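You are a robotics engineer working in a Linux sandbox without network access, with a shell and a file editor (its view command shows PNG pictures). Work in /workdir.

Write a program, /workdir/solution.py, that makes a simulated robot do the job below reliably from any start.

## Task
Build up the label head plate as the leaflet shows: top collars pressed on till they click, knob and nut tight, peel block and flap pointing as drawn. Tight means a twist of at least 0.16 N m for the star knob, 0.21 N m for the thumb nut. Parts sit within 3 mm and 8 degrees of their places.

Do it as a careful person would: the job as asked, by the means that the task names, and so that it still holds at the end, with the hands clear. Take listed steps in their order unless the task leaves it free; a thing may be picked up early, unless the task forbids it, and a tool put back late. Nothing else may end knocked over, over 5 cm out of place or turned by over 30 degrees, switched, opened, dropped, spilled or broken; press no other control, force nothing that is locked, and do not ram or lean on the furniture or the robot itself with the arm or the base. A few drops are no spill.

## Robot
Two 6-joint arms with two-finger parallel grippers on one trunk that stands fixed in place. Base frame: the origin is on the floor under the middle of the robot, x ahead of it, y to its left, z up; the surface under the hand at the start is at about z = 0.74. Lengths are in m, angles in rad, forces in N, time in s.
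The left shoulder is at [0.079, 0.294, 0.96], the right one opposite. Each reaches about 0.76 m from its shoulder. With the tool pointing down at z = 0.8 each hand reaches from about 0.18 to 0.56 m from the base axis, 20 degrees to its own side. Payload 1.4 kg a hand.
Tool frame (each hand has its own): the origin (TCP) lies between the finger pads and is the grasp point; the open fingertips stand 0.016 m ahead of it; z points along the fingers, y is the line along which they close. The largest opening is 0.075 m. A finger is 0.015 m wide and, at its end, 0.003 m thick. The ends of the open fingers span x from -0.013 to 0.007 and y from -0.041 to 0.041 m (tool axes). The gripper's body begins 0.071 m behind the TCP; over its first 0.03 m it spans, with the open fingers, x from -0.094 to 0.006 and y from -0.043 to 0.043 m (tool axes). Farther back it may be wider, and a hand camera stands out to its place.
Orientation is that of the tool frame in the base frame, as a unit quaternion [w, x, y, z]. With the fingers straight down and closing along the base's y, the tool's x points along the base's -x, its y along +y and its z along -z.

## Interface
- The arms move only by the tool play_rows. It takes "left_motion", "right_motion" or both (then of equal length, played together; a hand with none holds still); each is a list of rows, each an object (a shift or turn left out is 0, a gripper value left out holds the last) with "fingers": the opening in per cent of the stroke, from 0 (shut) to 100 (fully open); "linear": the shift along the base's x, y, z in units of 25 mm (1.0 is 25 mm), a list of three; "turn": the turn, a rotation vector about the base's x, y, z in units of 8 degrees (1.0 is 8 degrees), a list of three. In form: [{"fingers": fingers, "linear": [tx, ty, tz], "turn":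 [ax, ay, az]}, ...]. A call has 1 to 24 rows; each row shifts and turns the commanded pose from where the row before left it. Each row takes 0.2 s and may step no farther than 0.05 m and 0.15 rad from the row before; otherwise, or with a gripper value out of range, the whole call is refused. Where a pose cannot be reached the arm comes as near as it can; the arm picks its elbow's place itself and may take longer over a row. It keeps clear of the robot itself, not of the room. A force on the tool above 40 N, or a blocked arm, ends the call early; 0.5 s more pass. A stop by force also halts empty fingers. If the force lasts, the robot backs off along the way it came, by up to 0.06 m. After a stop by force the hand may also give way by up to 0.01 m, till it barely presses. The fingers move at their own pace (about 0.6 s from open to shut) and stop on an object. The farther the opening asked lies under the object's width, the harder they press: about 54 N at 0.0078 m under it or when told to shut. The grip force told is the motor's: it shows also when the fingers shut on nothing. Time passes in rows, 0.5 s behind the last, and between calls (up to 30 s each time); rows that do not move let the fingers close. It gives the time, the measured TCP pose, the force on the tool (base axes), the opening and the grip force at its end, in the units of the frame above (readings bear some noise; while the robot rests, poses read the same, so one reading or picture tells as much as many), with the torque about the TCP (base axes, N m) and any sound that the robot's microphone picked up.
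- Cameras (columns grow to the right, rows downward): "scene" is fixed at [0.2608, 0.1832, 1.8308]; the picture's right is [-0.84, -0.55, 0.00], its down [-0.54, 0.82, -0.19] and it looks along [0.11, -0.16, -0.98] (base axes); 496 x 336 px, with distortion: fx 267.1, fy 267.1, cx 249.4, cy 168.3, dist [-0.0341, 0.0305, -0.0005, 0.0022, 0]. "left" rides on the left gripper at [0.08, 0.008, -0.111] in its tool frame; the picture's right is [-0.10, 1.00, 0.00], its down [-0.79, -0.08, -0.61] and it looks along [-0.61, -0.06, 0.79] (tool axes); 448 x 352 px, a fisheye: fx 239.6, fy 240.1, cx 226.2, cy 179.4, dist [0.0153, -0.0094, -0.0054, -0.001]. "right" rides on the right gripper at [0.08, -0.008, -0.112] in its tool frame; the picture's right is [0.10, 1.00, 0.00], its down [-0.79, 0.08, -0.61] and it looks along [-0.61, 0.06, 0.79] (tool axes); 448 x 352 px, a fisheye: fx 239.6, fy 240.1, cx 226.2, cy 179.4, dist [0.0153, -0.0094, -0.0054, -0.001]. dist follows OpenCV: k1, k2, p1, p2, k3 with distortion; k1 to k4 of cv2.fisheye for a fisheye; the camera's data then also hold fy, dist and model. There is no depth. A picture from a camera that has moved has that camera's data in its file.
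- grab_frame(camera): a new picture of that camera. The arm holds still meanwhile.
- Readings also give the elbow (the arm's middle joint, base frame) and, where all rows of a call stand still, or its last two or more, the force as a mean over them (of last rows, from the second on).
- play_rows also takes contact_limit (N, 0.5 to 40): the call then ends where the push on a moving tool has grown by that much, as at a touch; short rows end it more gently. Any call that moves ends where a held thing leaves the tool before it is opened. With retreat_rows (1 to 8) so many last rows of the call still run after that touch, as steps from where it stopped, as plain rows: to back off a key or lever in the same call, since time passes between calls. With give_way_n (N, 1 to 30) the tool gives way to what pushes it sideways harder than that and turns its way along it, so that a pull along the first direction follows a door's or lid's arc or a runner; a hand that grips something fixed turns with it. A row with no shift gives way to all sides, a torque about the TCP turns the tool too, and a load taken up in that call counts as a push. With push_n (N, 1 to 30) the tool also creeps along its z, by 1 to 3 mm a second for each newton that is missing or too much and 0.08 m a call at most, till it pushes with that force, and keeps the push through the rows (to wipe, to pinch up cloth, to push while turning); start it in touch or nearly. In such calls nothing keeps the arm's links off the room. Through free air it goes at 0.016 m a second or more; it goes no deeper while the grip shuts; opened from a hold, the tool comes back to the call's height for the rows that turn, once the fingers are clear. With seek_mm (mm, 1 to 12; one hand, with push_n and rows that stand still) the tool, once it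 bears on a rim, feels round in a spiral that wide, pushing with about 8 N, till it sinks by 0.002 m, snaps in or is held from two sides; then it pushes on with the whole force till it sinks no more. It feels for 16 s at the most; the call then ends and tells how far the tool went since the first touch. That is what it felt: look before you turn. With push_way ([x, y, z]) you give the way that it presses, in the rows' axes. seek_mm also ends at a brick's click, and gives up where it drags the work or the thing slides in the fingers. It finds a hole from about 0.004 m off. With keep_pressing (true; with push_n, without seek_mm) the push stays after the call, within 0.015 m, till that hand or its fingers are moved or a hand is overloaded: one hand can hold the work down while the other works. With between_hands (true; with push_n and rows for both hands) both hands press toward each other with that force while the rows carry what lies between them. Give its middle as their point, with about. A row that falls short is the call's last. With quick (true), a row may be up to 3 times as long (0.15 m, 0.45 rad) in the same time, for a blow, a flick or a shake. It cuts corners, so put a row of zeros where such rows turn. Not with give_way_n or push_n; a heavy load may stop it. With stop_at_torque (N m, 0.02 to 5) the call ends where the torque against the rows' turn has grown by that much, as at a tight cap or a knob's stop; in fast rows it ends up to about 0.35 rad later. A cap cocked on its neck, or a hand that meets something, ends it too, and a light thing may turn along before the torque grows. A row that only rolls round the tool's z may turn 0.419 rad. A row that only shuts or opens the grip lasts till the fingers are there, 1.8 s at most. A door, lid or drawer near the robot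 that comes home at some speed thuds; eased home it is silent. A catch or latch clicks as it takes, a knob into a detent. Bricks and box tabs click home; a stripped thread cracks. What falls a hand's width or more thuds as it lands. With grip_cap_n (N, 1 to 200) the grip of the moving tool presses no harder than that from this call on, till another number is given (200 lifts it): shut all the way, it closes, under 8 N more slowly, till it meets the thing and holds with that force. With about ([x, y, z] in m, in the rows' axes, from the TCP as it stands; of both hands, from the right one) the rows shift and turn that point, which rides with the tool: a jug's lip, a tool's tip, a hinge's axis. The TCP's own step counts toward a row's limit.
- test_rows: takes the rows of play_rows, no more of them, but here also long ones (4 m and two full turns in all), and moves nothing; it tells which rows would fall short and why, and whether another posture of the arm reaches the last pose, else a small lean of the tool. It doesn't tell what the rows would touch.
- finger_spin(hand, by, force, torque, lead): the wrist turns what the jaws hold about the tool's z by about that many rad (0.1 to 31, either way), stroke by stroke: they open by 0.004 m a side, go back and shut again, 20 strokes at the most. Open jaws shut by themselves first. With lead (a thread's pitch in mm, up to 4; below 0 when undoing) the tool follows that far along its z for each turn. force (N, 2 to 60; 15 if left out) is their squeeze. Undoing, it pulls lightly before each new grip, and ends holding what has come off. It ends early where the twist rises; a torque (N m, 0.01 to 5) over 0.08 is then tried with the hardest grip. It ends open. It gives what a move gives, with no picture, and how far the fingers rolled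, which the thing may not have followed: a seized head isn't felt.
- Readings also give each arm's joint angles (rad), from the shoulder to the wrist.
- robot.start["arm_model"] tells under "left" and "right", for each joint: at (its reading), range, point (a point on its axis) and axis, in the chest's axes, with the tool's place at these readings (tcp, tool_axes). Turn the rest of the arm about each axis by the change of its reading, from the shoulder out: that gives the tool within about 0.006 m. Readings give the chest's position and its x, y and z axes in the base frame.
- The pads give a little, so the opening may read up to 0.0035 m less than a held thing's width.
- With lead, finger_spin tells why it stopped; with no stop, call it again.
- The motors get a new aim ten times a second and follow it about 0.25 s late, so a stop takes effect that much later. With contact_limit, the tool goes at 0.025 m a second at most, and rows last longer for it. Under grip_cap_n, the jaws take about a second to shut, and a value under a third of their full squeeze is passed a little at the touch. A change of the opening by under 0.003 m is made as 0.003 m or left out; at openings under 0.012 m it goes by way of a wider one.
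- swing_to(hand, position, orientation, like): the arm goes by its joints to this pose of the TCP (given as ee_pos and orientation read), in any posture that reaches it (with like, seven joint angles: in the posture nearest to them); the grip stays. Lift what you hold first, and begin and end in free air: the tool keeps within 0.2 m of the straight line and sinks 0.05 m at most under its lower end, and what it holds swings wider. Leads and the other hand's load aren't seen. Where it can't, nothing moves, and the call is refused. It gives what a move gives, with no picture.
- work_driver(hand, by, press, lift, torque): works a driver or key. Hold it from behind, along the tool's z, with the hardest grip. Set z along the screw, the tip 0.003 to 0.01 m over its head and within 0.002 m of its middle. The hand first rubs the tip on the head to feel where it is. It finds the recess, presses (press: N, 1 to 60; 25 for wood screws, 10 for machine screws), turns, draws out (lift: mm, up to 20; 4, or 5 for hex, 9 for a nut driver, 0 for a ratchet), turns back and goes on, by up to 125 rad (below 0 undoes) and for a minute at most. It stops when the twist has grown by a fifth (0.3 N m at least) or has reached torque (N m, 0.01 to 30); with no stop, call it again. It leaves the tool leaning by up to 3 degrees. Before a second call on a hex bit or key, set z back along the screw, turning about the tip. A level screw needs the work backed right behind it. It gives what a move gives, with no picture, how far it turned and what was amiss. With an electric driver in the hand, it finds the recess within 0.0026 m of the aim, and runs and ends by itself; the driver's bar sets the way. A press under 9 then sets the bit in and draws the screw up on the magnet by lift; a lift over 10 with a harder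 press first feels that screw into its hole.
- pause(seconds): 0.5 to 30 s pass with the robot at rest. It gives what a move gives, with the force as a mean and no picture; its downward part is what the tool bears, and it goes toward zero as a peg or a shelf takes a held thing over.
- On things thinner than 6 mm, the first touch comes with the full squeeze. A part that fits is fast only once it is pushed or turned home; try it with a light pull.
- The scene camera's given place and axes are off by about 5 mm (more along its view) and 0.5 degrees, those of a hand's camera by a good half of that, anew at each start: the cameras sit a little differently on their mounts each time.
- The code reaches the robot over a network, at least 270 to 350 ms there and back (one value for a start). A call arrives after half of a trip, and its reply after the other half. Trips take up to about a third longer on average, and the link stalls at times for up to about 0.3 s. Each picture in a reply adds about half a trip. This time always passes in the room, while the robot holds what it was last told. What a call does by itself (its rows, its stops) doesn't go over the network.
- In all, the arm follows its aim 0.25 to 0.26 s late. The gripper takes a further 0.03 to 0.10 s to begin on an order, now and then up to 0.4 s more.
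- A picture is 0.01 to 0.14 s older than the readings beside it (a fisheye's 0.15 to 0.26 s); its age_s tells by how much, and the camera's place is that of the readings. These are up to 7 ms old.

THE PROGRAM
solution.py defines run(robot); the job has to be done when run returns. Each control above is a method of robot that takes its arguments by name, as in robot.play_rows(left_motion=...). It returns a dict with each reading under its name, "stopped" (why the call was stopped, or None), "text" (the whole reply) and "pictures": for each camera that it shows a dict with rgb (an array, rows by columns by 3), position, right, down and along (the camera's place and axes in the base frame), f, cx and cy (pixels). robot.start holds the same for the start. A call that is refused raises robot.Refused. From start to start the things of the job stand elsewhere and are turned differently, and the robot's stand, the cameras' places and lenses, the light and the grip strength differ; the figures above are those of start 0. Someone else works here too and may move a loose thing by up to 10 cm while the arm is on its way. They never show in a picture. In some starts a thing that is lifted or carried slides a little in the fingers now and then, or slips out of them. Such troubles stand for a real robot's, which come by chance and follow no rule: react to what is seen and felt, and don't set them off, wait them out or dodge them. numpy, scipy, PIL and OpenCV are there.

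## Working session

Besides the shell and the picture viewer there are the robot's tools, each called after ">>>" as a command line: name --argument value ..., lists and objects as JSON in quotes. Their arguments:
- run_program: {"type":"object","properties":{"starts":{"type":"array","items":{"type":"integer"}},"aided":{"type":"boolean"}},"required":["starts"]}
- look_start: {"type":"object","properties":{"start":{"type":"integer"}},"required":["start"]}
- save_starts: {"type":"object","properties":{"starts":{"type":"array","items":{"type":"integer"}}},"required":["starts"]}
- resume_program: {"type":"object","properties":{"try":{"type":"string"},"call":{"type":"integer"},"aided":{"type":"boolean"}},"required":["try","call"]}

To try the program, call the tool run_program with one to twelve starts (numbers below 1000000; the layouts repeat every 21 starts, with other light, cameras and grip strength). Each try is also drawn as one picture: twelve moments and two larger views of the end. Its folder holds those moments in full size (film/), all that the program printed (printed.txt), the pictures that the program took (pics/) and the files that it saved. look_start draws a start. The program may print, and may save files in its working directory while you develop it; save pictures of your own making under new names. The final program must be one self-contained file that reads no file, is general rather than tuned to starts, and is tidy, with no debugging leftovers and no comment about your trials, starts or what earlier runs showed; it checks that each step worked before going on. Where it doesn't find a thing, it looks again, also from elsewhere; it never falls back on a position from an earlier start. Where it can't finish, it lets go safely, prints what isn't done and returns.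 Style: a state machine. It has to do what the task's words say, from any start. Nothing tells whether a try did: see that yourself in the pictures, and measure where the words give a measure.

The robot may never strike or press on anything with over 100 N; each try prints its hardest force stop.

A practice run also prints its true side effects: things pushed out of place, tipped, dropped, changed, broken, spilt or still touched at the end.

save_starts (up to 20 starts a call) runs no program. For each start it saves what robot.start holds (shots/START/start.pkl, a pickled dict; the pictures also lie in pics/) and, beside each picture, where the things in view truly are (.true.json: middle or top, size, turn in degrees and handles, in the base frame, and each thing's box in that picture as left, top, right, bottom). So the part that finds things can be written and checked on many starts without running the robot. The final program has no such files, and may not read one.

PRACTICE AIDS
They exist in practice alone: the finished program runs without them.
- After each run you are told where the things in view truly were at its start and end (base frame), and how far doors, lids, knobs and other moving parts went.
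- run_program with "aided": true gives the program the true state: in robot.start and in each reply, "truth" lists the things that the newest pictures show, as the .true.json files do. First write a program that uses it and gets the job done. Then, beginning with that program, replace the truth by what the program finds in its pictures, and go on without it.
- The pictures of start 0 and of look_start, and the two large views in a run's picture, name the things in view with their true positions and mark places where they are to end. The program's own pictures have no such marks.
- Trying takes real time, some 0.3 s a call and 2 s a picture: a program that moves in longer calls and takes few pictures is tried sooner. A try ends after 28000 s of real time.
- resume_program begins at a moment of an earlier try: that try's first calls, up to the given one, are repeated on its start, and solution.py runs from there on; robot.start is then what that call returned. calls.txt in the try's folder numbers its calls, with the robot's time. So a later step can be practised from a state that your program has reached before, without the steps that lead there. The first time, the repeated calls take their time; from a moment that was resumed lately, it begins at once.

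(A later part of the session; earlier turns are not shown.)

```bash
cd /workdir && ls && wc -l src/*.py dev/harness.py dev/lib.py && cat build.sh && cat src/00*.py src/10*.py src/20*.py
```

```text
build.sh
dev
pics
runs
shots
solution.py
src
start0
tmp
tools_e.py
tools_m.py
    13 src/00_head.py
   174 src/10_geometry.py
   119 src/20_belief.py
   191 src/30_shapes.py
   323 src/40_vision.py
   188 src/50_arm.py
   198 src/60_bench.py
   224 src/70_plan.py
   174 src/80_skills.py
   315 src/90_job.py
   120 dev/harness.py
    39 dev/lib.py
  2078 total
#!/bin/sh
# build.sh final | dev | exp FILE | lib
cd /workdir
case $1 in
 final) cat src/*.py > solution.py;;
 dev) cat src/*.py dev/harness.py $2 > solution.py;;
 lib) cat src/*.py > tmp/sol.$$; mv tmp/sol.$$ tmp/sol.py;;
esac
"""Builds up the label head plate in the order of its leaflet."""

import collections
import enum
import itertools
import math

import cv2
import numpy as np
from scipy.ndimage import gaussian_filter1d
from scipy.spatial import ConvexHull
from scipy.spatial.transform import Rotation

# ----------------------------------------------------------------------------------------------
# Geometry
# ----------------------------------------------------------------------------------------------

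MM = 0.001
DEG = math.pi / 180
UP = np.array([0.0, 0.0, 1.0])
TOOL_DOWN = np.diag([-1.0, 1.0, -1.0])


def rotation(vector):
    return cv2.Rodrigues(np.asarray(vector, float))[0]


def rotation_vector(matrix):
    return Rotation.from_matrix(matrix).as_rotvec()


def wrap(angle, period=2 * math.pi):
    return (angle + period / 2) % period - period / 2


def unit(vectors):
    return vectors / np.maximum(np.linalg.norm(vectors, axis=-1, keepdims=True), 1e-12)


def direction(angle):
    return np.array([math.cos(angle), math.sin(angle), 0.0])


def bearing(vector):
    return math.atan2(vector[1], vector[0])


class Pose:
    """A rigid placement: rotation matrix R and position p."""

    def __init__(self, R, p):
        self.R, self.p = np.array(R, float), np.array(p, float)

    @classmethod
    def level(cls, position, yaw=0.0):
        return cls(rotation(UP * yaw), position)

    @classmethod
    def tool(cls, position, heading, tilt=0.0):
        """Fingers down, their tips leaning by tilt towards heading, the camera on the other side."""
        return cls(rotation(UP * heading) @ rotation([0, -tilt, 0]) @ TOOL_DOWN, position)

    def __matmul__(self, other):
        return Pose(self.R @ other.R, self.R @ other.p + self.p)

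    def inverse(self):
        return Pose(self.R.T, -self.R.T @ self.p)

    def apply(self, points):
        return np.asarray(points) @ self.R.T + self.p

    def local(self, points):
        return (np.asarray(points) - self.p) @ self.R

    def shifted(self, shift):
        return Pose(self.R, self.p + shift)

    def raised(self, height):
        return self.shifted(UP * height)

    def turned(self, point, angle):
        """Turned about the vertical through the point."""
        return Pose.level(point, angle) @ self.shifted(-point)

    def nudged(self, twist):
        return Pose(rotation(twist[3:]) @ self.R, self.p + twist[:3])

    def twist_to(self, other):
        return np.r_[other.p - self.p, rotation_vector(other.R @ self.R.T)]

    @property
    def yaw(self):
        return bearing(self.R[:, 0])

    @property
    def lean(self):
        return math.acos(min(1.0, self.R[2, 2]))


class Solid:
    """A convex volume around the given corners."""

    def __init__(self, corners):
        self.corners = np.asarray(corners, float)
        planes = np.unique(ConvexHull(self.corners).equations.round(6), axis=0)
        self.normals, self.offsets = planes[:, :3], planes[:, 3]

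    def distance(self, points):
        """A lower bound of each point's distance; negative inside."""
        return (points @ self.normals.T + self.offsets).max(axis=-1)

    def hides(self, eye, points, margin):
        """Whether the volume, grown by margin, lies between the eye and each point."""
        start = self.normals @ eye + self.offsets - margin
        slope = (points - eye) @ self.normals.T
        crossing = -start / np.where(np.abs(slope) < 1e-12, 1e-12, slope)
        enter = np.where(slope < 0, crossing, 0.0).max(axis=-1)
        leave = np.where(slope >= 0, crossing, 1.0).min(axis=-1)
        return np.maximum(enter, 0.0) < np.minimum(leave, 1.0)


class Chain:
    """Nominal kinematics of one arm: a turret, three parallel pitch joints, a yaw and a roll."""

    JOINTS = [0, 1, 3, 4, 5, 6]

    def __init__(self, model, chest):
        self.zero = np.array(model["at"])[self.JOINTS]
        self.limits = np.array(model["range"])[self.JOINTS]
        self.points = chest.apply(np.array(model["point"])[self.JOINTS])
        self.axes = unit(np.array(model["axis"])[self.JOINTS] @ chest.R.T)
        axes = Rotation.from_matrix(np.array(model["tool_axes"]).T).as_matrix()
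        self.tool = chest @ Pose(axes, model["tcp"])
        self.base = self.points[0]
        self.outward = np.cross(self.axes[1], UP)
        wrist = self.points[5] + self.axes[5] * ((self.points[4] - self.points[5]) @ self.axes[5])
        self.wrist_in_tool = self.tool.local(wrist)
        flat = [complex((p - self.base) @ self.outward, p[2]) for p in (*self.points[1:4], wrist)]
        self.shoulder = flat[0]
        self.links = np.diff(flat)
        self.wrist_zero = self._wrist_angles(self.tool.R, self.outward)

    def frames(self, joints):
        """The tool's pose, and each joint's point and axis."""
        link, points, axes = Pose(np.eye(3), np.zeros(3)), [], []
        for point, axis, angle in zip(self.points, self.axes, joints - self.zero):
            points.append(link.apply(point))
            axes.append(link.R @ axis)
            turn = rotation(axis * angle)
            link = link @ Pose(turn, point - turn @ point)
        return link @ self.tool, np.array(points), np.array(axes)

    def forward(self, joints):
        return self.frames(joints)[0]

    @staticmethod
    def _wrist_angles(R, outward):
        """Pitch, sideways swing and roll of the tool relative to the arm's plane."""
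        across = np.cross(UP, outward)
        along = R[:, 2]
        return np.array([math.atan2(along @ outward, -along[2]),
                         math.asin(np.clip(along @ across, -1, 1)),
                         math.atan2(R[:, 0] @ across, R[:, 1] @ across)])

    def solve(self, pose):
        """Elbow-up joint angles for a pose, and the stretch that is left (below 0: out of reach)."""
        wrist = pose.apply(self.wrist_in_tool) - self.base * [1, 1, 0]
        outward = unit(wrist * [1, 1, 0])
        pitch, swing, roll = self._wrist_angles(pose.R, outward) - self.wrist_zero
        span = complex(wrist @ outward, wrist[2]) - self.shoulder - self.links[2] * np.exp(1j * pitch)
        upper, fore = np.abs(self.links[:2])
        spare = upper + fore - abs(span)
        rise = math.acos(np.clip((upper ** 2 + abs(span) ** 2 - fore ** 2) / (2 * upper * abs(span)), -1, 1))
        upper_link = span / abs(span) * np.exp(1j * rise) * upper
        first = np.angle(upper_link / self.links[0])
        second = np.angle((span - upper_link) / self.links[1])
        signs = np.sign([self.axes[0] @ UP, -1, -1, -1, self.axes[4] @ self.outward,
                         self.axes[5] @ self.tool.R[:, 2]])
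        change = [wrap(bearing(outward) - bearing(self.outward)), first, second - first, pitch - second,
                  swing, roll]
        joints = self.zero + signs * change
        joints[5] = wrap(joints[5])
        return joints, spare

    def room(self, joints):
        """The least angle to a joint's stop."""
        return min((joints - self.limits[:, 0]).min(), (self.limits[:, 1] - joints).min())


# ----------------------------------------------------------------------------------------------
# Belief: one Kalman filter over the arms' calibration and the poses of all things
# ----------------------------------------------------------------------------------------------

def spread(across, vertical, lean, yaw):
    """Standard deviations of a pose, given in mm and degrees."""
    return np.array([across * MM, across * MM, vertical * MM, lean * DEG, lean * DEG, yaw * DEG])


class Variable:
    """Six numbers of the belief: a Pose or a vector."""

    def __init__(self, value, slot):
        self.value, self.slot = value, slot

    def set(self, origin, change):
        self.value = origin.nudged(change) if isinstance(origin, Pose) else origin + change


class Belief:
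    def __init__(self):
        self.variables = []
        self.covariance = np.zeros((0, 0))

    def new(self, value, sigma):
        size = len(self.covariance)
        variable = Variable(value, slice(size, size + 6))
        self.variables.append(variable)
        self.covariance = np.pad(self.covariance, (0, 6))
        self.loosen(variable, sigma)
        return variable

    def loosen(self, variable, sigma):
        self.covariance[variable.slot, variable.slot] += np.diag(np.square(sigma))

    def fade(self, variable, kept, sigma):
        """Keeps only a share of each number's past; the rest is new and unknown by sigma."""
        self.covariance[variable.slot] *= kept[:, None]
        self.covariance[:, variable.slot] *= kept
        self.loosen(variable, sigma * np.sqrt(1 - kept ** 2))

    def reset(self, variable, value, sigma):
        variable.value = value
        self.fade(variable, np.zeros(6), sigma)

    def redefine(self, variable, function, inputs):
        """Makes the variable stand for a pose that is a function of other variables."""
        jacobian = self.jacobian(function, inputs)
        variable.value = function()
        self.covariance[variable.slot] = jacobian @ self.covariance
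        self.covariance[:, variable.slot] = self.covariance @ jacobian.T

    def jacobian(self, function, inputs, step=1e-5):
        jacobian, pose = np.zeros((6, len(self.covariance))), function()
        for variable in inputs:
            origin = variable.value
            for column, change in enumerate(np.eye(6) * step, variable.slot.start):
                variable.set(origin, change)
                jacobian[:, column] = pose.twist_to(function()) / step
            variable.value = origin
        return jacobian

    def uncertainty(self, function, inputs):
        jacobian = self.jacobian(function, inputs)
        return jacobian @ self.covariance @ jacobian.T

    def fuse(self, function, inputs, measured, information, slope=np.zeros(6)):
        """Takes in a measurement of a pose, whose cost is quadratic in the twist from `measured`."""
        origins = [variable.value for variable in self.variables]
        change = np.zeros(len(self.covariance))
        for _ in range(2):
            jacobian = self.jacobian(function, inputs)
            shared = self.covariance @ jacobian.T
            gain = shared @ np.linalg.inv(np.eye(6) + information @ jacobian @ shared)
            change = -gain @ (slope + information @ (measured.twist_to(function()) - jacobian @ change))
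            for variable, origin in zip(self.variables, origins):
                variable.set(origin, change[variable.slot])
        self.covariance -= gain @ information @ shared.T
        self.covariance = (self.covariance + self.covariance.T) / 2


class Thing:
    """A rigid thing that stands free, sits on another thing or is held by an arm."""

    def __init__(self, shape, belief):
        self.shape, self.belief = shape, belief
        self.variable = belief.new(Pose.level(np.zeros(3)), np.zeros(6))
        self.parent = None
        self.found = False

    @property
    def pose(self):
        return self.parent.pose @ self.variable.value if self.parent else self.variable.value

    @property
    def inputs(self):
        return {self.variable} | (self.parent.inputs if self.parent else set())

    def put(self, pose, sigma, parent=None):
        self.parent, self.found = parent, True
        self.belief.reset(self.variable, pose, sigma)

    def attach(self, parent):
        """Hands the thing over to another parent, right where it is."""
        if parent:
            self.belief.redefine(self.variable, lambda: parent.pose.inverse() @ self.pose,
                                 self.inputs | parent.inputs)
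        else:
            self.belief.redefine(self.variable, lambda: self.pose, self.inputs)
        self.parent = parent

    def loosen(self, sigma):
        self.belief.loosen(self.variable, sigma)

    def constrain(self, pose, sigma):
        """Takes in what is known of the pose in the parent's frame; an infinite sigma leaves it open."""
        self.belief.fuse(lambda: self.variable.value, {self.variable}, pose, np.diag(1 / np.square(sigma)))
```

```bash
cd /workdir && cat src/30*.py src/40*.py
```

```text
# ----------------------------------------------------------------------------------------------
# Shapes (sizes in mm; a part's origin is under the middle of its hole, the plate's on its top face)
# ----------------------------------------------------------------------------------------------

TABLE = 0.740
TRAY_FLOOR = TABLE + 4 * MM
PLATE_TOP = TABLE + 15 * MM


def circle(diameter, x=0.0, y=0.0, sides=28):
    angles = np.arange(sides) * 2 * math.pi / sides
    return np.c_[np.cos(angles), np.sin(angles)] * diameter / 2 / math.cos(math.pi / sides) + [x, y]


def star(radius, swell, lobes, sides=40):
    angles = np.arange(sides) * 2 * math.pi / sides
    return np.c_[np.cos(angles), np.sin(angles)] * (radius + swell * np.cos(lobes * angles))[:, None]


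def rectangle(length, width, x=0.0, y=0.0):
    return np.array([[-1, -1], [1, -1], [1, 1], [-1, 1]]) * [length / 2, width / 2] + [x, y]


def at_height(points, height):
    return np.c_[points[:, :2], np.full(len(points), height)]


def trace(corners, spacing):
    """Evenly spaced points on a counter-clockwise polygon, with their outward normals."""
    points, normals = [], []
    for start, end in zip(corners, np.roll(corners, -1, axis=0)):
        count = max(1, round(np.linalg.norm(end - start) / spacing))
        points += [start + (end - start) * (k + 0.5) / count for k in range(count)]
        normals += [np.cross(unit(end - start), UP)] * count
    return np.array(points), np.array(normals)


def ring_edges(points, normals, soft):
    return points, normals, np.cross(UP, normals), np.full(len(points), soft)


class Prism(Solid):
    def __init__(self, outline, low, high, bevel=0.0, spacing=2.5):
        outline = np.asarray(outline, float) * MM
        self.low, self.high, self.bevel = low * MM, high * MM, bevel * MM
        self.top = at_height(outline, self.high)
        super().__init__(np.r_[self.top, at_height(outline, self.low)])
        self.rim, self.outward = trace(self.top, spacing * MM)
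        self.side_normals = np.cross(unit(np.roll(self.top, -1, axis=0) - self.top), UP)
        self.levels = np.arange(self.low + spacing * MM, self.high - spacing * MM / 2, spacing * MM)

    def edges(self, eye, creases):
        """Points, outward normals and tangents of the edges that show, and which are bevels seen face on."""
        sight = eye - self.rim
        frontal = (sight * self.outward).sum(axis=1, keepdims=True)
        facing = frontal[:, 0] > 0
        upper = self.rim - self.bevel * np.where(frontal + sight[:, 2:] < 0, self.outward, UP)
        lower = at_height(self.rim, self.low) - self.bevel * np.where(frontal > sight[:, 2:], self.outward, -UP)
        middle = self.rim - self.bevel * (self.outward + UP) / 2
        found = [ring_edges(upper[~facing], self.outward[~facing], False),
                 ring_edges(lower[facing], self.outward[facing], False),
                 ring_edges(middle[facing & creases], self.outward[facing & creases], True)]
        front = ((eye - self.top) * self.side_normals).sum(axis=1) > 0
        for k in np.flatnonzero(front != np.roll(front, 1)):
            count = len(self.levels)
            normal = unit(self.side_normals[k] + self.side_normals[k - 1])
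            found.append((np.c_[np.tile(self.top[k, :2], (count, 1)), self.levels],
                          np.tile(normal, (count, 1)), np.tile(UP, (count, 1)), np.zeros(count, bool)))
        return map(np.concatenate, zip(*found))


class Shape:
    """Prisms with holes in their top. `period` is the turn after which it looks the same, and
    `colour` its brightness, warmth and greenness relative to the table."""

    def __init__(self, name, prisms, holes=(), period=0.0, colour=None, creases=True, extras=()):
        self.name, self.prisms, self.period, self.creases = name, prisms, period * DEG, creases
        self.colour = colour
        self.solids = prisms + list(extras)
        self.height = max(prism.high for prism in prisms)
        self.holes = [ring_edges(*trace(at_height(hole * MM, self.height - prisms[-1].bevel / 2), 2 * MM), True)
                      for hole in holes]
        self.corners = np.vstack([solid.corners for solid in self.solids])
        self.surface = np.vstack([at_height(prism.rim[::2], level) for prism in self.solids
                                  for level in np.arange(prism.high, max(prism.low, -MM), -10 * MM)])
        self.middle = (self.corners.min(axis=0) + self.corners.max(axis=0)) / 2
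        self.radius = np.linalg.norm(self.corners[:, :2], axis=1).max()

    def edges(self, eye):
        found = list(self.holes)
        for prism in self.prisms:
            points, normals, tangents, soft = prism.edges(eye, self.creases)
            shown = np.ones(len(points), bool)
            for other in self.solids:
                if other is not prism:
                    beside = at_height(points + normals * MM, 0) + UP * np.clip(
                        points[:, 2:], prism.low + MM, prism.high - MM)
                    shown &= ~other.hides(eye, points, -0.2 * MM) & (other.distance(beside) > 0)
            found.append((points[shown], normals[shown], tangents[shown], soft[shown]))
        return map(np.concatenate, zip(*found))


POSTS = [(-118, 46), (-78, -42), (-22, 46)]
PIN, STUD, FLAP_POST, SHAFT = (-4, -44), (50, -44), (116, -44), (92, 42)
DIGITS = [(-91.2, 28.8), (-51.3, -61.1), (4.8, 27.4)]

PLATE = Shape("plate", [Prism(rectangle(300, 170), -10, 0, spacing=5)], creases=False, period=360, extras=[
    *(Prism(circle(10, *post, sides=8), 0, 53) for post in POSTS),
    Prism(circle(8, *PIN, sides=8), 0, 25.5), Prism(circle(8, *STUD, sides=8), 0, 33),
    Prism(rectangle(8, 8, *FLAP_POST), 0, 29.5),
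    Prism(rectangle(12, 12, *SHAFT), 0, 33), Prism(circle(8, *SHAFT, sides=8), 33, 53)])
FLAT_COLLAR = Shape("flat collar", [Prism(circle(36.2), 0, 12, bevel=0.5)], [circle(10.6, sides=16)],
                    colour=(0.72, 0.08, -0.09))
GUIDE_ROLLER = Shape("guide roller", [Prism(circle(23), 0, 26, bevel=0.5)], [circle(10.6, sides=16)],
                     colour=(-1.05, 0.04, -0.09))
CLIP_COLLAR = Shape("clip-on collar", [Prism(circle(36), 0, 5), Prism(circle(22), 5, 19, bevel=0.6)],
                    colour=(0.55, 0.08, -0.09))
DRIVE_ROLLER = Shape("drive roller", [Prism(circle(44), 0, 34)], [rectangle(13, 13)],
                     period=90, colour=(0.0, -0.41, -0.01))
CLAMP_DISC = Shape("clamp disc", [Prism(circle(34.3), 0, 9, bevel=0.65)], [circle(8.8, sides=16)],
                   colour=(0.36, 0.06, -0.08))
STAR_KNOB = Shape("star knob", [Prism(circle(14), 0, 8), Prism(star(17, 2, 5), 8, 19, bevel=0.55)],
                  [circle(11.3, sides=16)], period=72, colour=(-0.75, 0.07, -0.09))
PEEL_BLOCK = Shape("peel block",
                   [Prism([(-18, -12.25), (89.5, -12.25), (89.5, -6), (68, 12.25), (-18, 12.25)], 0, 18)],
                   [circle(8.4, sides=16), circle(8.4, 54, sides=16)], period=360, colour=(0.04, 0.10, -0.09))
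THUMB_NUT = Shape("thumb nut", [Prism(circle(16), 0, 6), Prism(circle(27.3), 6, 16)], [circle(9, sides=16)],
                  colour=(-0.18, 0.46, 0.02))
FLAP = Shape("flap", [Prism(rectangle(40.5, 3, 30.25), 1, 25), Prism(circle(21.9), 0, 26, bevel=0.5)],
             [rectangle(8.5, 8.5)], period=360, colour=(0.15, 0.25, -0.11))

FINGER = np.array([(7, 0, 16), (7, 3, 16), (-5, 0, 16), (-5, 3, 16), (7, 25, -54), (7, 25, -70), (7, 0, -70),
                   (-60, 0, -60), (-60, 25, -60), (-20, 0, -3)]) * MM
FINGERS = [Solid(FINGER), Solid(FINGER * [1, -1, 1])]
PALM = Solid(np.array([(x, y, z) for x in (-94, 8) for y in (-62, 62) for z in (-64, -170)]) * MM)
HAND_CAMERA = Solid(np.array([(x, y, z) for x in (62, 100) for y in (-22, 22) for z in (-102, -140)]) * MM)
PAD = np.array([0, 0, 10]) * MM


def hand_solids(tool, gap):
    half = tool.R[:, 1] * gap / 2
    return [(FINGERS[0], tool.shifted(half)), (FINGERS[1], tool.shifted(-half)), (PALM, tool)]


def grip_at(point, heading, tilt=0.0):
    """The tool's pose with the ends of its pads on both sides of the point."""
    tool = Pose.tool(point, heading, tilt)
    return tool.shifted(-tool.R @ PAD)


class Grip:
    """Where a shape is taken, what the opening then reads, and the headings that suit it (None: any)."""

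    def __init__(self, x, height, width, headings=None):
        self.point, self.width = np.array([x, 0, height]) * MM, width * MM
        self.headings = headings and np.array(headings) * DEG


GRIPS = {FLAT_COLLAR: Grip(0, 8, 34.3), GUIDE_ROLLER: Grip(0, 17, 21.5), CLIP_COLLAR: Grip(0, 15, 20.8),
         DRIVE_ROLLER: Grip(0, 22, 42.8), CLAMP_DISC: Grip(0, 7.5, 32), STAR_KNOB: Grip(0, 13, 34.4),
         PEEL_BLOCK: Grip(27, 11, 23.6, [0, 180]), THUMB_NUT: Grip(0, 11, 26.5),
         FLAP: Grip(0, 16, 20.8, [0, 180, 20, -20, 160, -160, 36, -36, 144, -144])}


class Step:
    """One step of the leaflet. The part meets posts at the heights `entries`, slides down to `rest`
    and ends at `seat`. `yaws` are the turns on the plate that are right (None: any)."""

    def __init__(self, shape, place, entries, seat, rest=None, yaws=None, square=False, clicks=False, twist=None):
        self.shape, self.place, self.entries = shape, np.array([*place, 0]) * MM, np.array(entries) * MM
        self.seat, self.rest = seat * MM, (seat if rest is None else rest) * MM
        self.any_yaw = yaws is None
        self.yaws = np.array(range(0, 360, 10) if yaws is None else yaws) * DEG
        self.square, self.clicks, self.twist = square, clicks, twist

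    def on_plate(self, height, yaw=0.0):
        return Pose.level(self.place + UP * height, yaw)


THREAD_PITCH = 1.25 * MM
LEAFLET = [*(Step(FLAT_COLLAR, post, [53], 0) for post in POSTS),
           *(Step(GUIDE_ROLLER, post, [53], 12) for post in POSTS),
           *(Step(CLIP_COLLAR, post, [53], 38, rest=39, clicks=True) for post in POSTS),
           Step(DRIVE_ROLLER, SHAFT, [53, 33], 0, yaws=[0, 90, 180, 270], square=True),
           Step(CLAMP_DISC, SHAFT, [53], 34),
           Step(STAR_KNOB, SHAFT, [53], 43, rest=51, twist=0.16),
           Step(PEEL_BLOCK, PIN, [33, 25.5], 0, yaws=[0]),
           Step(THUMB_NUT, STUD, [33], 18, rest=25, twist=0.21),
           Step(FLAP, FLAP_POST, [29.5], 0, yaws=[0], square=True)]


# ----------------------------------------------------------------------------------------------
# Vision: fitting a shape's edges to a hand camera's picture
# ----------------------------------------------------------------------------------------------

FIT_FLOOR = np.diag(np.square(spread(0.15, 0.3, 0.05, 0.05)))
SIZE_DOUBT = 0.07
PATCH = np.array([[0, 0, 0], [2, 0, 0], [-2, 0, 0], [0, 2, 0], [0, -2, 0]]) * MM
PLATE_CONTRAST = np.array([-0.6, 1.35, -0.4])


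def camera_pose(picture):
    axes = np.column_stack([picture["right"], picture["down"], picture["along"]])
    return Pose(Rotation.from_matrix(axes).as_matrix(), picture["position"])


def is_table(colours):
    return colours @ [-1.0, 2.0, -1.0] > 0.09 * (colours.sum(axis=-1) + 20)


class View:
    """One fisheye picture. Points are given in the camera's frame."""

    def __init__(self, arm, picture):
        self.arm = arm
        self.image = np.asarray(picture["rgb"], np.float32)
        self.focal = np.array([picture["f"], picture["fy"]])
        self.centre = np.array([picture["cx"], picture["cy"]])
        self.warp = np.r_[1.0, picture["dist"]][::-1]
        self.joints, self.gap = arm.joints, arm.gap
        colours = cv2.blur(self.image, (5, 5))[::4, ::4].reshape(-1, 3)
        self.table_colour = np.median(colours[is_table(colours)] if is_table(colours).any() else colours, axis=0)

    @property
    def camera(self):
        """Where the picture was taken, by all that is known now."""
        return self.arm.pose_at(self.joints) @ self.arm.mount.value

    def project(self, points):
        off_axis = np.maximum(np.hypot(points[..., 0], points[..., 1]), 1e-9)
        angle = np.minimum(np.arctan2(off_axis, points[..., 2]), 1.3)
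        scale = angle * np.polyval(self.warp, angle ** 2) / off_axis
        return points[..., :2] * scale[..., None] * self.focal + self.centre

    def sample(self, pixels):
        grid = pixels.astype(np.float32).reshape(len(pixels), -1, 2)
        colours = cv2.remap(self.image, grid, None, cv2.INTER_LINEAR, borderMode=cv2.BORDER_REPLICATE)
        return colours.reshape(*pixels.shape[:-1], 3)

    def colour_miss(self, colours, shape):
        """How unlike the shape's colour the colours are; up to 1 counts as alike."""
        red, green, blue = np.moveaxis(np.log((colours + 5) / (self.table_colour + 5)), -1, 0)
        seen = np.stack([(red + green + blue) / 3, (red - blue) / 2, (2 * green - red - blue) / 4], axis=-1)
        leeway = [0.6, 0.1 + 0.3 * abs(shape.colour[1]), 0.08]
        return np.linalg.norm((seen - shape.colour) / leeway, axis=-1)

    def framed(self, pixels, border=4):
        size = np.array(self.image.shape[1::-1])
        inside = ((pixels > border) & (pixels < size - 1 - border)).all(axis=-1)
        return inside & (np.linalg.norm((pixels - self.centre) / self.focal, axis=-1) < 1.0)

    def shows(self, points, things=(), margin=1.5 * MM):
        """Whether each point is in the picture, with neither the hand nor the things before it."""
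        shown = self.framed(self.project(points))
        solids = hand_solids(self.arm.mount.value.inverse(), self.gap)
        to_camera = self.camera.inverse()
        solids += [(solid, pose) for thing in things for pose in [to_camera @ thing.pose]
                   for solid in thing.shape.solids]
        for solid, pose in solids:
            shown &= ~solid.hides(pose.local(np.zeros(3)), pose.local(points), margin)
        return shown

    def find_edges(self, pixels, normals, soft, reach, contrast):
        """How far along its normal the likeliest edge lies from each pixel, and how strong it is.

        A soft edge may show as a step or as a line."""
        steps = np.arange(-reach - 3, reach + 3.1, 0.5)
        sideways = normals[:, None, None, ::-1] * [1, -1] * np.array([-1.0, 0.0, 1.0])[:, None]
        lines = pixels[:, None, None] + normals[:, None, None] * steps[:, None, None] + sideways
        colours = self.sample(lines).mean(axis=2)
        change = 2 * gaussian_filter1d(colours, 1.5, axis=1, order=1)
        strength = np.linalg.norm(change, axis=2) / math.sqrt(3) if contrast is None else change @ contrast
        if soft.any():
            slope, curve = (gaussian_filter1d(colours[soft], 2.0, axis=1, order=k, truncate=6) for k in (1, 2))
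            strength[soft] = 2 * np.sqrt((slope ** 2 + (1.6 * curve) ** 2).mean(axis=2))
        before, middle, after = strength[:, 5:-7], strength[:, 6:-6], strength[:, 7:-5]
        peaks = np.where((middle >= before) & (middle > after), np.maximum(middle, 0), 0)
        best = np.arange(len(pixels)), (np.sqrt(peaks) / (1 + (steps[6:-6] / reach) ** 2)).argmax(axis=1)
        bend = np.minimum(before[best] - 2 * middle[best] + after[best], -1e-6)
        return steps[6:-6][best[1]] + np.clip(0.25 * (before[best] - after[best]) / bend, -0.5, 0.5), peaks[best]


class Fit:
    """The pose of a shape in the camera's frame that suits both the picture and a prior guess."""

    def __init__(self, view, shape, guess, covariance, reaches, others=(), may_lean=False):
        self.view, self.shape, self.pose = view, shape, guess
        self.turns = np.eye(3) if may_lean or shape is PLATE else np.outer(*[view.camera.R[2]] * 2)
        self.information, self.slope = np.zeros((6, 6)), np.zeros(6)
        self.count, self.share, self.quality, self.surprise = 0, 0.0, 0.0, 0.0
        for reach in reaches:
            if not self._match(reach, others):
                self.quality = 0.0
                return
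            for _ in range(3):
                self._weigh(0.12 * reach + 0.05)
                away = guess.twist_to(self.pose)
                goal = covariance @ np.linalg.solve(np.eye(6) + self.information @ covariance,
                                                    self.information @ away - self.slope)
                self.pose = guess.nudged(goal)
        misses = self._weigh(0.4)
        away = guess.twist_to(self.pose)
        self.surprise = math.sqrt(away @ np.linalg.solve(covariance + self.doubt, away))
        self.quality = np.mean(self.strong * (np.abs(misses) < 0.8))

    def _match(self, reach, others):
        points, outward, tangents, soft = self.shape.edges(self.pose.local(np.zeros(3)))
        shown = self.view.shows(self.pose.apply(points), others)
        self.expected = shown.sum()
        if self.shape is PLATE and reach < 3:
            beyond = self.pose.apply(points + 7 * MM * outward)
            shown &= is_table(self.view.sample(self.view.project(beyond[:, None] + PATCH)).mean(axis=1))
        self.count, self.share = shown.sum(), shown.mean()
        if self.count < 12:
            return False
        self.points = points[shown]
        pixels, beside, ahead = (self.view.project(self.pose.apply(self.points + offset * 0.1 * MM))
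                                 for offset in (0, outward[shown], tangents[shown]))
        self.normals = unit(ahead - pixels)[:, ::-1] * [1, -1]
        self.normals *= np.sign(((beside - pixels) * self.normals).sum(axis=1))[:, None]
        contrast = PLATE_CONTRAST if self.shape is PLATE else None
        offsets, strength = self.view.find_edges(pixels, self.normals, soft[shown], reach, contrast)
        self.edges = pixels + self.normals * offsets[:, None]
        self.strong = (strength > 2.0) & self.view.framed(self.edges)
        self.trust = self.strong * strength / (strength + 4.0) * np.where(soft[shown], 0.4, 1.0)
        return True

    def _weigh(self, scale):
        points = self.pose.apply(self.points)
        misses, *moved = (((self.view.project(points + shift) - self.edges) * self.normals).sum(axis=1)
                          for shift in (0, *np.eye(3) * 1e-5))
        gradient = (np.column_stack(moved) - misses[:, None]) / 1e-5
        rows = np.c_[gradient, np.cross(points - self.pose.p, gradient) @ self.turns]
        weights = self.trust / (scale ** 2 + misses ** 2)
        self.information, self.slope = rows.T @ (rows * weights[:, None]), rows.T @ (misses * weights)
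        return misses

    @property
    def doubt(self):
        """The error that more edge points would not lessen, most of it in the distance told by size."""
        depth = np.r_[self.pose.p * np.linalg.norm(self.pose.p), np.zeros(3)] * SIZE_DOUBT
        return FIT_FLOOR + np.outer(depth, depth) * (self.shape is not PLATE)

    @property
    def colour_miss(self):
        inner = self.pose.apply(0.75 * self.points + 0.25 * self.shape.middle)
        return self.view.colour_miss(np.median(self.view.sample(self.view.project(inner)), axis=0), self.shape)

    @property
    def good(self):
        if self.shape is PLATE:
            return self.quality > 0.86 and self.count > max(30, 0.5 * self.expected)
        return self.quality > 0.5 and self.colour_miss < 1

    @property
    def plausible(self):
        """Good enough for a part that is known to be near: shade or glare may have changed its colour."""
        return self.quality > 0.5 and self.colour_miss < 1.8

    def fuse_into(self, thing):
        arm = self.view.arm
        damping = np.linalg.inv(np.eye(6) + self.information @ self.doubt)
        thing.belief.fuse(lambda: arm.camera.inverse() @ thing.pose, thing.inputs | arm.camera_inputs,
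                          self.pose, damping @ self.information, damping @ self.slope)


def fit_near(view, shape, guess, covariance, others=(), may_lean=False):
    """Fits a shape near a pose in the camera's frame, searching as widely as that pose is unsure."""
    shift, turn = (math.sqrt(np.trace(block)) for block in (covariance[:3, :3], covariance[3:, 3:]))
    blur = (shift + turn * shape.radius / 2) / np.linalg.norm(guess.p) * view.focal[0]
    reaches = [reach for reach in (30, 20, 12, 7, 4) if reach < 2.5 * blur] + [2.5, 2]
    return Fit(view, shape, guess, covariance, reaches, others, may_lean)


def in_camera_axes(view, sigma):
    axes = np.kron(np.eye(2), view.camera.R.T)
    return axes @ np.diag(np.square(sigma)) @ axes.T


def fit_thing(view, thing, others=(), slack=np.zeros(6)):
    """Fits a thing where it is believed to be, or as far from there as the slack allows."""
    def relative():
        return view.arm.camera.inverse() @ thing.pose

    covariance = thing.belief.uncertainty(relative, thing.inputs | view.arm.camera_inputs)
    return fit_near(view, thing.shape, relative(), covariance + in_camera_axes(view, slack), others, slack[3] > 0)


class Overhead:
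    """A picture's edges, redrawn on a level plane and sorted by their direction."""

    DIRECTIONS = 16

    def __init__(self, view, height, pitch, half, contrast=None):
        self.view, self.camera, self.height, self.pitch = view, view.camera, height, pitch
        self.size = 2 * round(half / pitch)
        self.corner = self.camera.p[:2] - half
        cells = np.moveaxis(np.mgrid[:self.size, :self.size], 0, -1)
        points = self.camera.local(self.points(cells.reshape(-1, 2)))
        self.image = cv2.GaussianBlur(view.sample(view.project(points).reshape(cells.shape)), (0, 0), 0.8)
        self.shown = view.shows(points, margin=3 * MM).reshape(self.size, self.size)
        slopes = np.stack(np.gradient(self.image, axis=(0, 1)), axis=-1) * 100 / view.table_colour.mean()
        self.edges = []
        for angle in np.arange(self.DIRECTIONS) * 2 * math.pi / self.DIRECTIONS:
            along, across = (slopes @ direction(angle + turn)[:2] for turn in (0, math.pi / 2))
            if contrast is None:
                strength = (np.linalg.norm(along, axis=-1) - np.linalg.norm(across, axis=-1)) / math.sqrt(3)
            else:
                strength = along @ contrast - np.abs(across @ contrast)
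            strength = np.maximum(cv2.dilate(strength.astype(np.float32), np.ones((3, 3))), 0) ** 2
            self.edges.append(np.where(self.shown, strength / (strength + 6), 0.2).astype(np.float32))

    def points(self, cells):
        return at_height(self.corner + cells * self.pitch, self.height)

    def match(self, shape, pose, reach):
        """How well the shape's edges agree with the picture when it is shifted by up to `reach` cells."""
        eye = self.camera.p
        points, outward, tangents, _ = shape.edges(pose.local(eye))
        chosen = np.linspace(0, len(points) - 1, min(len(points), 48)).astype(int)
        rays = [pose.apply(points[chosen] + offset * MM) - eye for offset in (0, outward[chosen], tangents[chosen])]
        cells, beside, ahead = (((eye + ray * (self.height - eye[2]) / ray[:, 2:])[:, :2] - self.corner) / self.pitch
                                for ray in rays)
        normals = (ahead - cells)[:, ::-1] * [1, -1]
        normals *= np.sign(((beside - cells) * normals).sum(axis=1))[:, None]
        kinds = np.round(np.arctan2(normals[:, 1], normals[:, 0]) / (2 * math.pi) * self.DIRECTIONS).astype(int)
        cells = np.round(cells).astype(int) - reach
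        side = 2 * reach + 1
        if cells.min() < 0 or cells.max() + side > self.size:
            return np.zeros((side, side))
        return sum(self.edges[kind][i:i + side, j:j + side] for kind, (i, j) in zip(kinds, cells)) / len(cells)

    def tiles(self, shape, side, centre, radius):
        """The middles of those squares around the centre in which the shape's colour shows."""
        alike = ((self.view.colour_miss(self.image, shape) < 1) & self.shown).astype(np.float32)
        share = cv2.blur(alike, (round(side / self.pitch),) * 2, borderType=cv2.BORDER_CONSTANT)
        grid = np.mgrid[-8:9, -8:9].reshape(2, -1).T * side
        middles = centre[:2] + grid[np.linalg.norm(grid, axis=1) < radius]
        cells = np.clip((middles - self.corner) / self.pitch, 0, self.size - 1).astype(int)
        return middles[share[cells[:, 0], cells[:, 1]] > 0.01]

    def guesses(self, shape, floor, middles, side, count):
        """The likeliest poses of an upright shape in the squares with these middles, with their scores."""
        period = math.pi if shape is PLATE else shape.period
        yaws = np.linspace(0, period, max(1, round(period / max(4 * self.pitch / shape.radius, 6 * DEG))), False)
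        reach, found = math.ceil(side / 2 / self.pitch), []
        for middle in at_height(middles, floor):
            for yaw in yaws:
                pose = Pose.level(middle - rotation(UP * yaw) @ shape.middle * [1, 1, 0], yaw)
                scores = self.match(shape, pose, reach)
                shift = (np.array(np.unravel_index(scores.argmax(), scores.shape)) - reach) * self.pitch
                found.append((scores.max(), pose.shifted(np.r_[shift, 0])))
        best = []
        for score, pose in sorted(found, key=lambda item: -item[0]):
            if len(best) < count and all(np.linalg.norm(pose.p - other.p) > 6 * self.pitch for _, other in best):
                best.append((score, pose))
        return best


def digit_contrast(view, pose):
    """The contrast of the faintest post number that a plate at this pose would show."""
    patch = np.mgrid[-3:4, -3:4].reshape(2, -1).T * 2.0
    patches = [pose.apply(at_height((patch + digit) * MM, 0)) for digit in DIGITS]
    greys = [view.sample(view.project(points)).mean(axis=1) for points in patches if view.shows(points).all()]
    if len(greys) < 2:
        return 0.0
    return min(np.percentile(grey, 88) - np.percentile(grey, 10) for grey in greys) / view.table_colour.mean()


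def sight_plate(view, others=(), expected_yaw=None):
    """Finds the plate anywhere in a picture. Its numbers tell its ends apart, unless its yaw is expected."""
    overhead = Overhead(view, PLATE_TOP, 4 * MM, 0.6, PLATE_CONTRAST)
    camera, half_turn = view.camera, Pose.level(np.zeros(3), math.pi)
    covariance = in_camera_axes(view, spread(8, 2, 0.5, 3) if view.arm.calibrated else spread(8, 10, 3, 3))
    for _, guess in overhead.guesses(PLATE, PLATE_TOP, camera.p[None], 0.5, 3):
        fit = fit_near(view, PLATE, camera.inverse() @ guess, covariance, others)
        if fit.quality < 0.88 or fit.share < 0.55 or fit.count < 0.7 * fit.expected:
            continue
        ways = [fit.pose, fit.pose @ half_turn]
        if expected_yaw is None:
            right = [digit_contrast(view, way) > 0.3 for way in ways]
        else:
            right = [abs(wrap((camera @ way).yaw - expected_yaw)) < 60 * DEG for way in ways]
        if sum(right) == 1:
            return fit_near(view, PLATE, ways[right.index(True)], covariance / 9, others)
    return None


def sight_parts(view, floor_at, centre, radius):
    """Fits of the upright parts around the centre; where several shapes suit one place, the best wins."""
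    overhead, camera, rated = Overhead(view, TRAY_FLOOR + 10 * MM, 1.25 * MM, 0.36), view.camera, []
    covariance = in_camera_axes(view, spread(2, 1.5, 0, 5))
    for shape in GRIPS:
        middles = overhead.tiles(shape, 0.06, centre, radius)
        for score, guess in overhead.guesses(shape, TRAY_FLOOR, middles, 0.06, 8):
            guess = guess.raised(floor_at(view, shape, guess) - TRAY_FLOOR)
            if score > 0.55:
                fit = fit_near(view, shape, camera.inverse() @ guess, covariance)
                if fit.good and fit.share > 0.7 and fit.quality + score > 1.35:
                    rated.append((fit.quality + 0.5 * score - 0.3 * fit.colour_miss, fit))
    fits = []
    for _, fit in sorted(rated, key=lambda item: -item[0]):
        if not any(overlap(fit.shape, camera @ fit.pose, other.shape, camera @ other.pose) for other in fits):
            fits.append(fit)
    return fits


def overlap(shape, pose, other_shape, other_pose):
    """Whether two shapes, seen from above, claim the same place."""
    outline, other = pose.apply(shape.surface)[:, :2], other_pose.apply(other_shape.surface)[:, :2]
    hulls = [cv2.convexHull((points / MM).astype(np.float32)) for points in (outline, other)]
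    return cv2.intersectConvexConvex(*hulls)[0] > 0.35 * min(map(cv2.contourArea, hulls))
```

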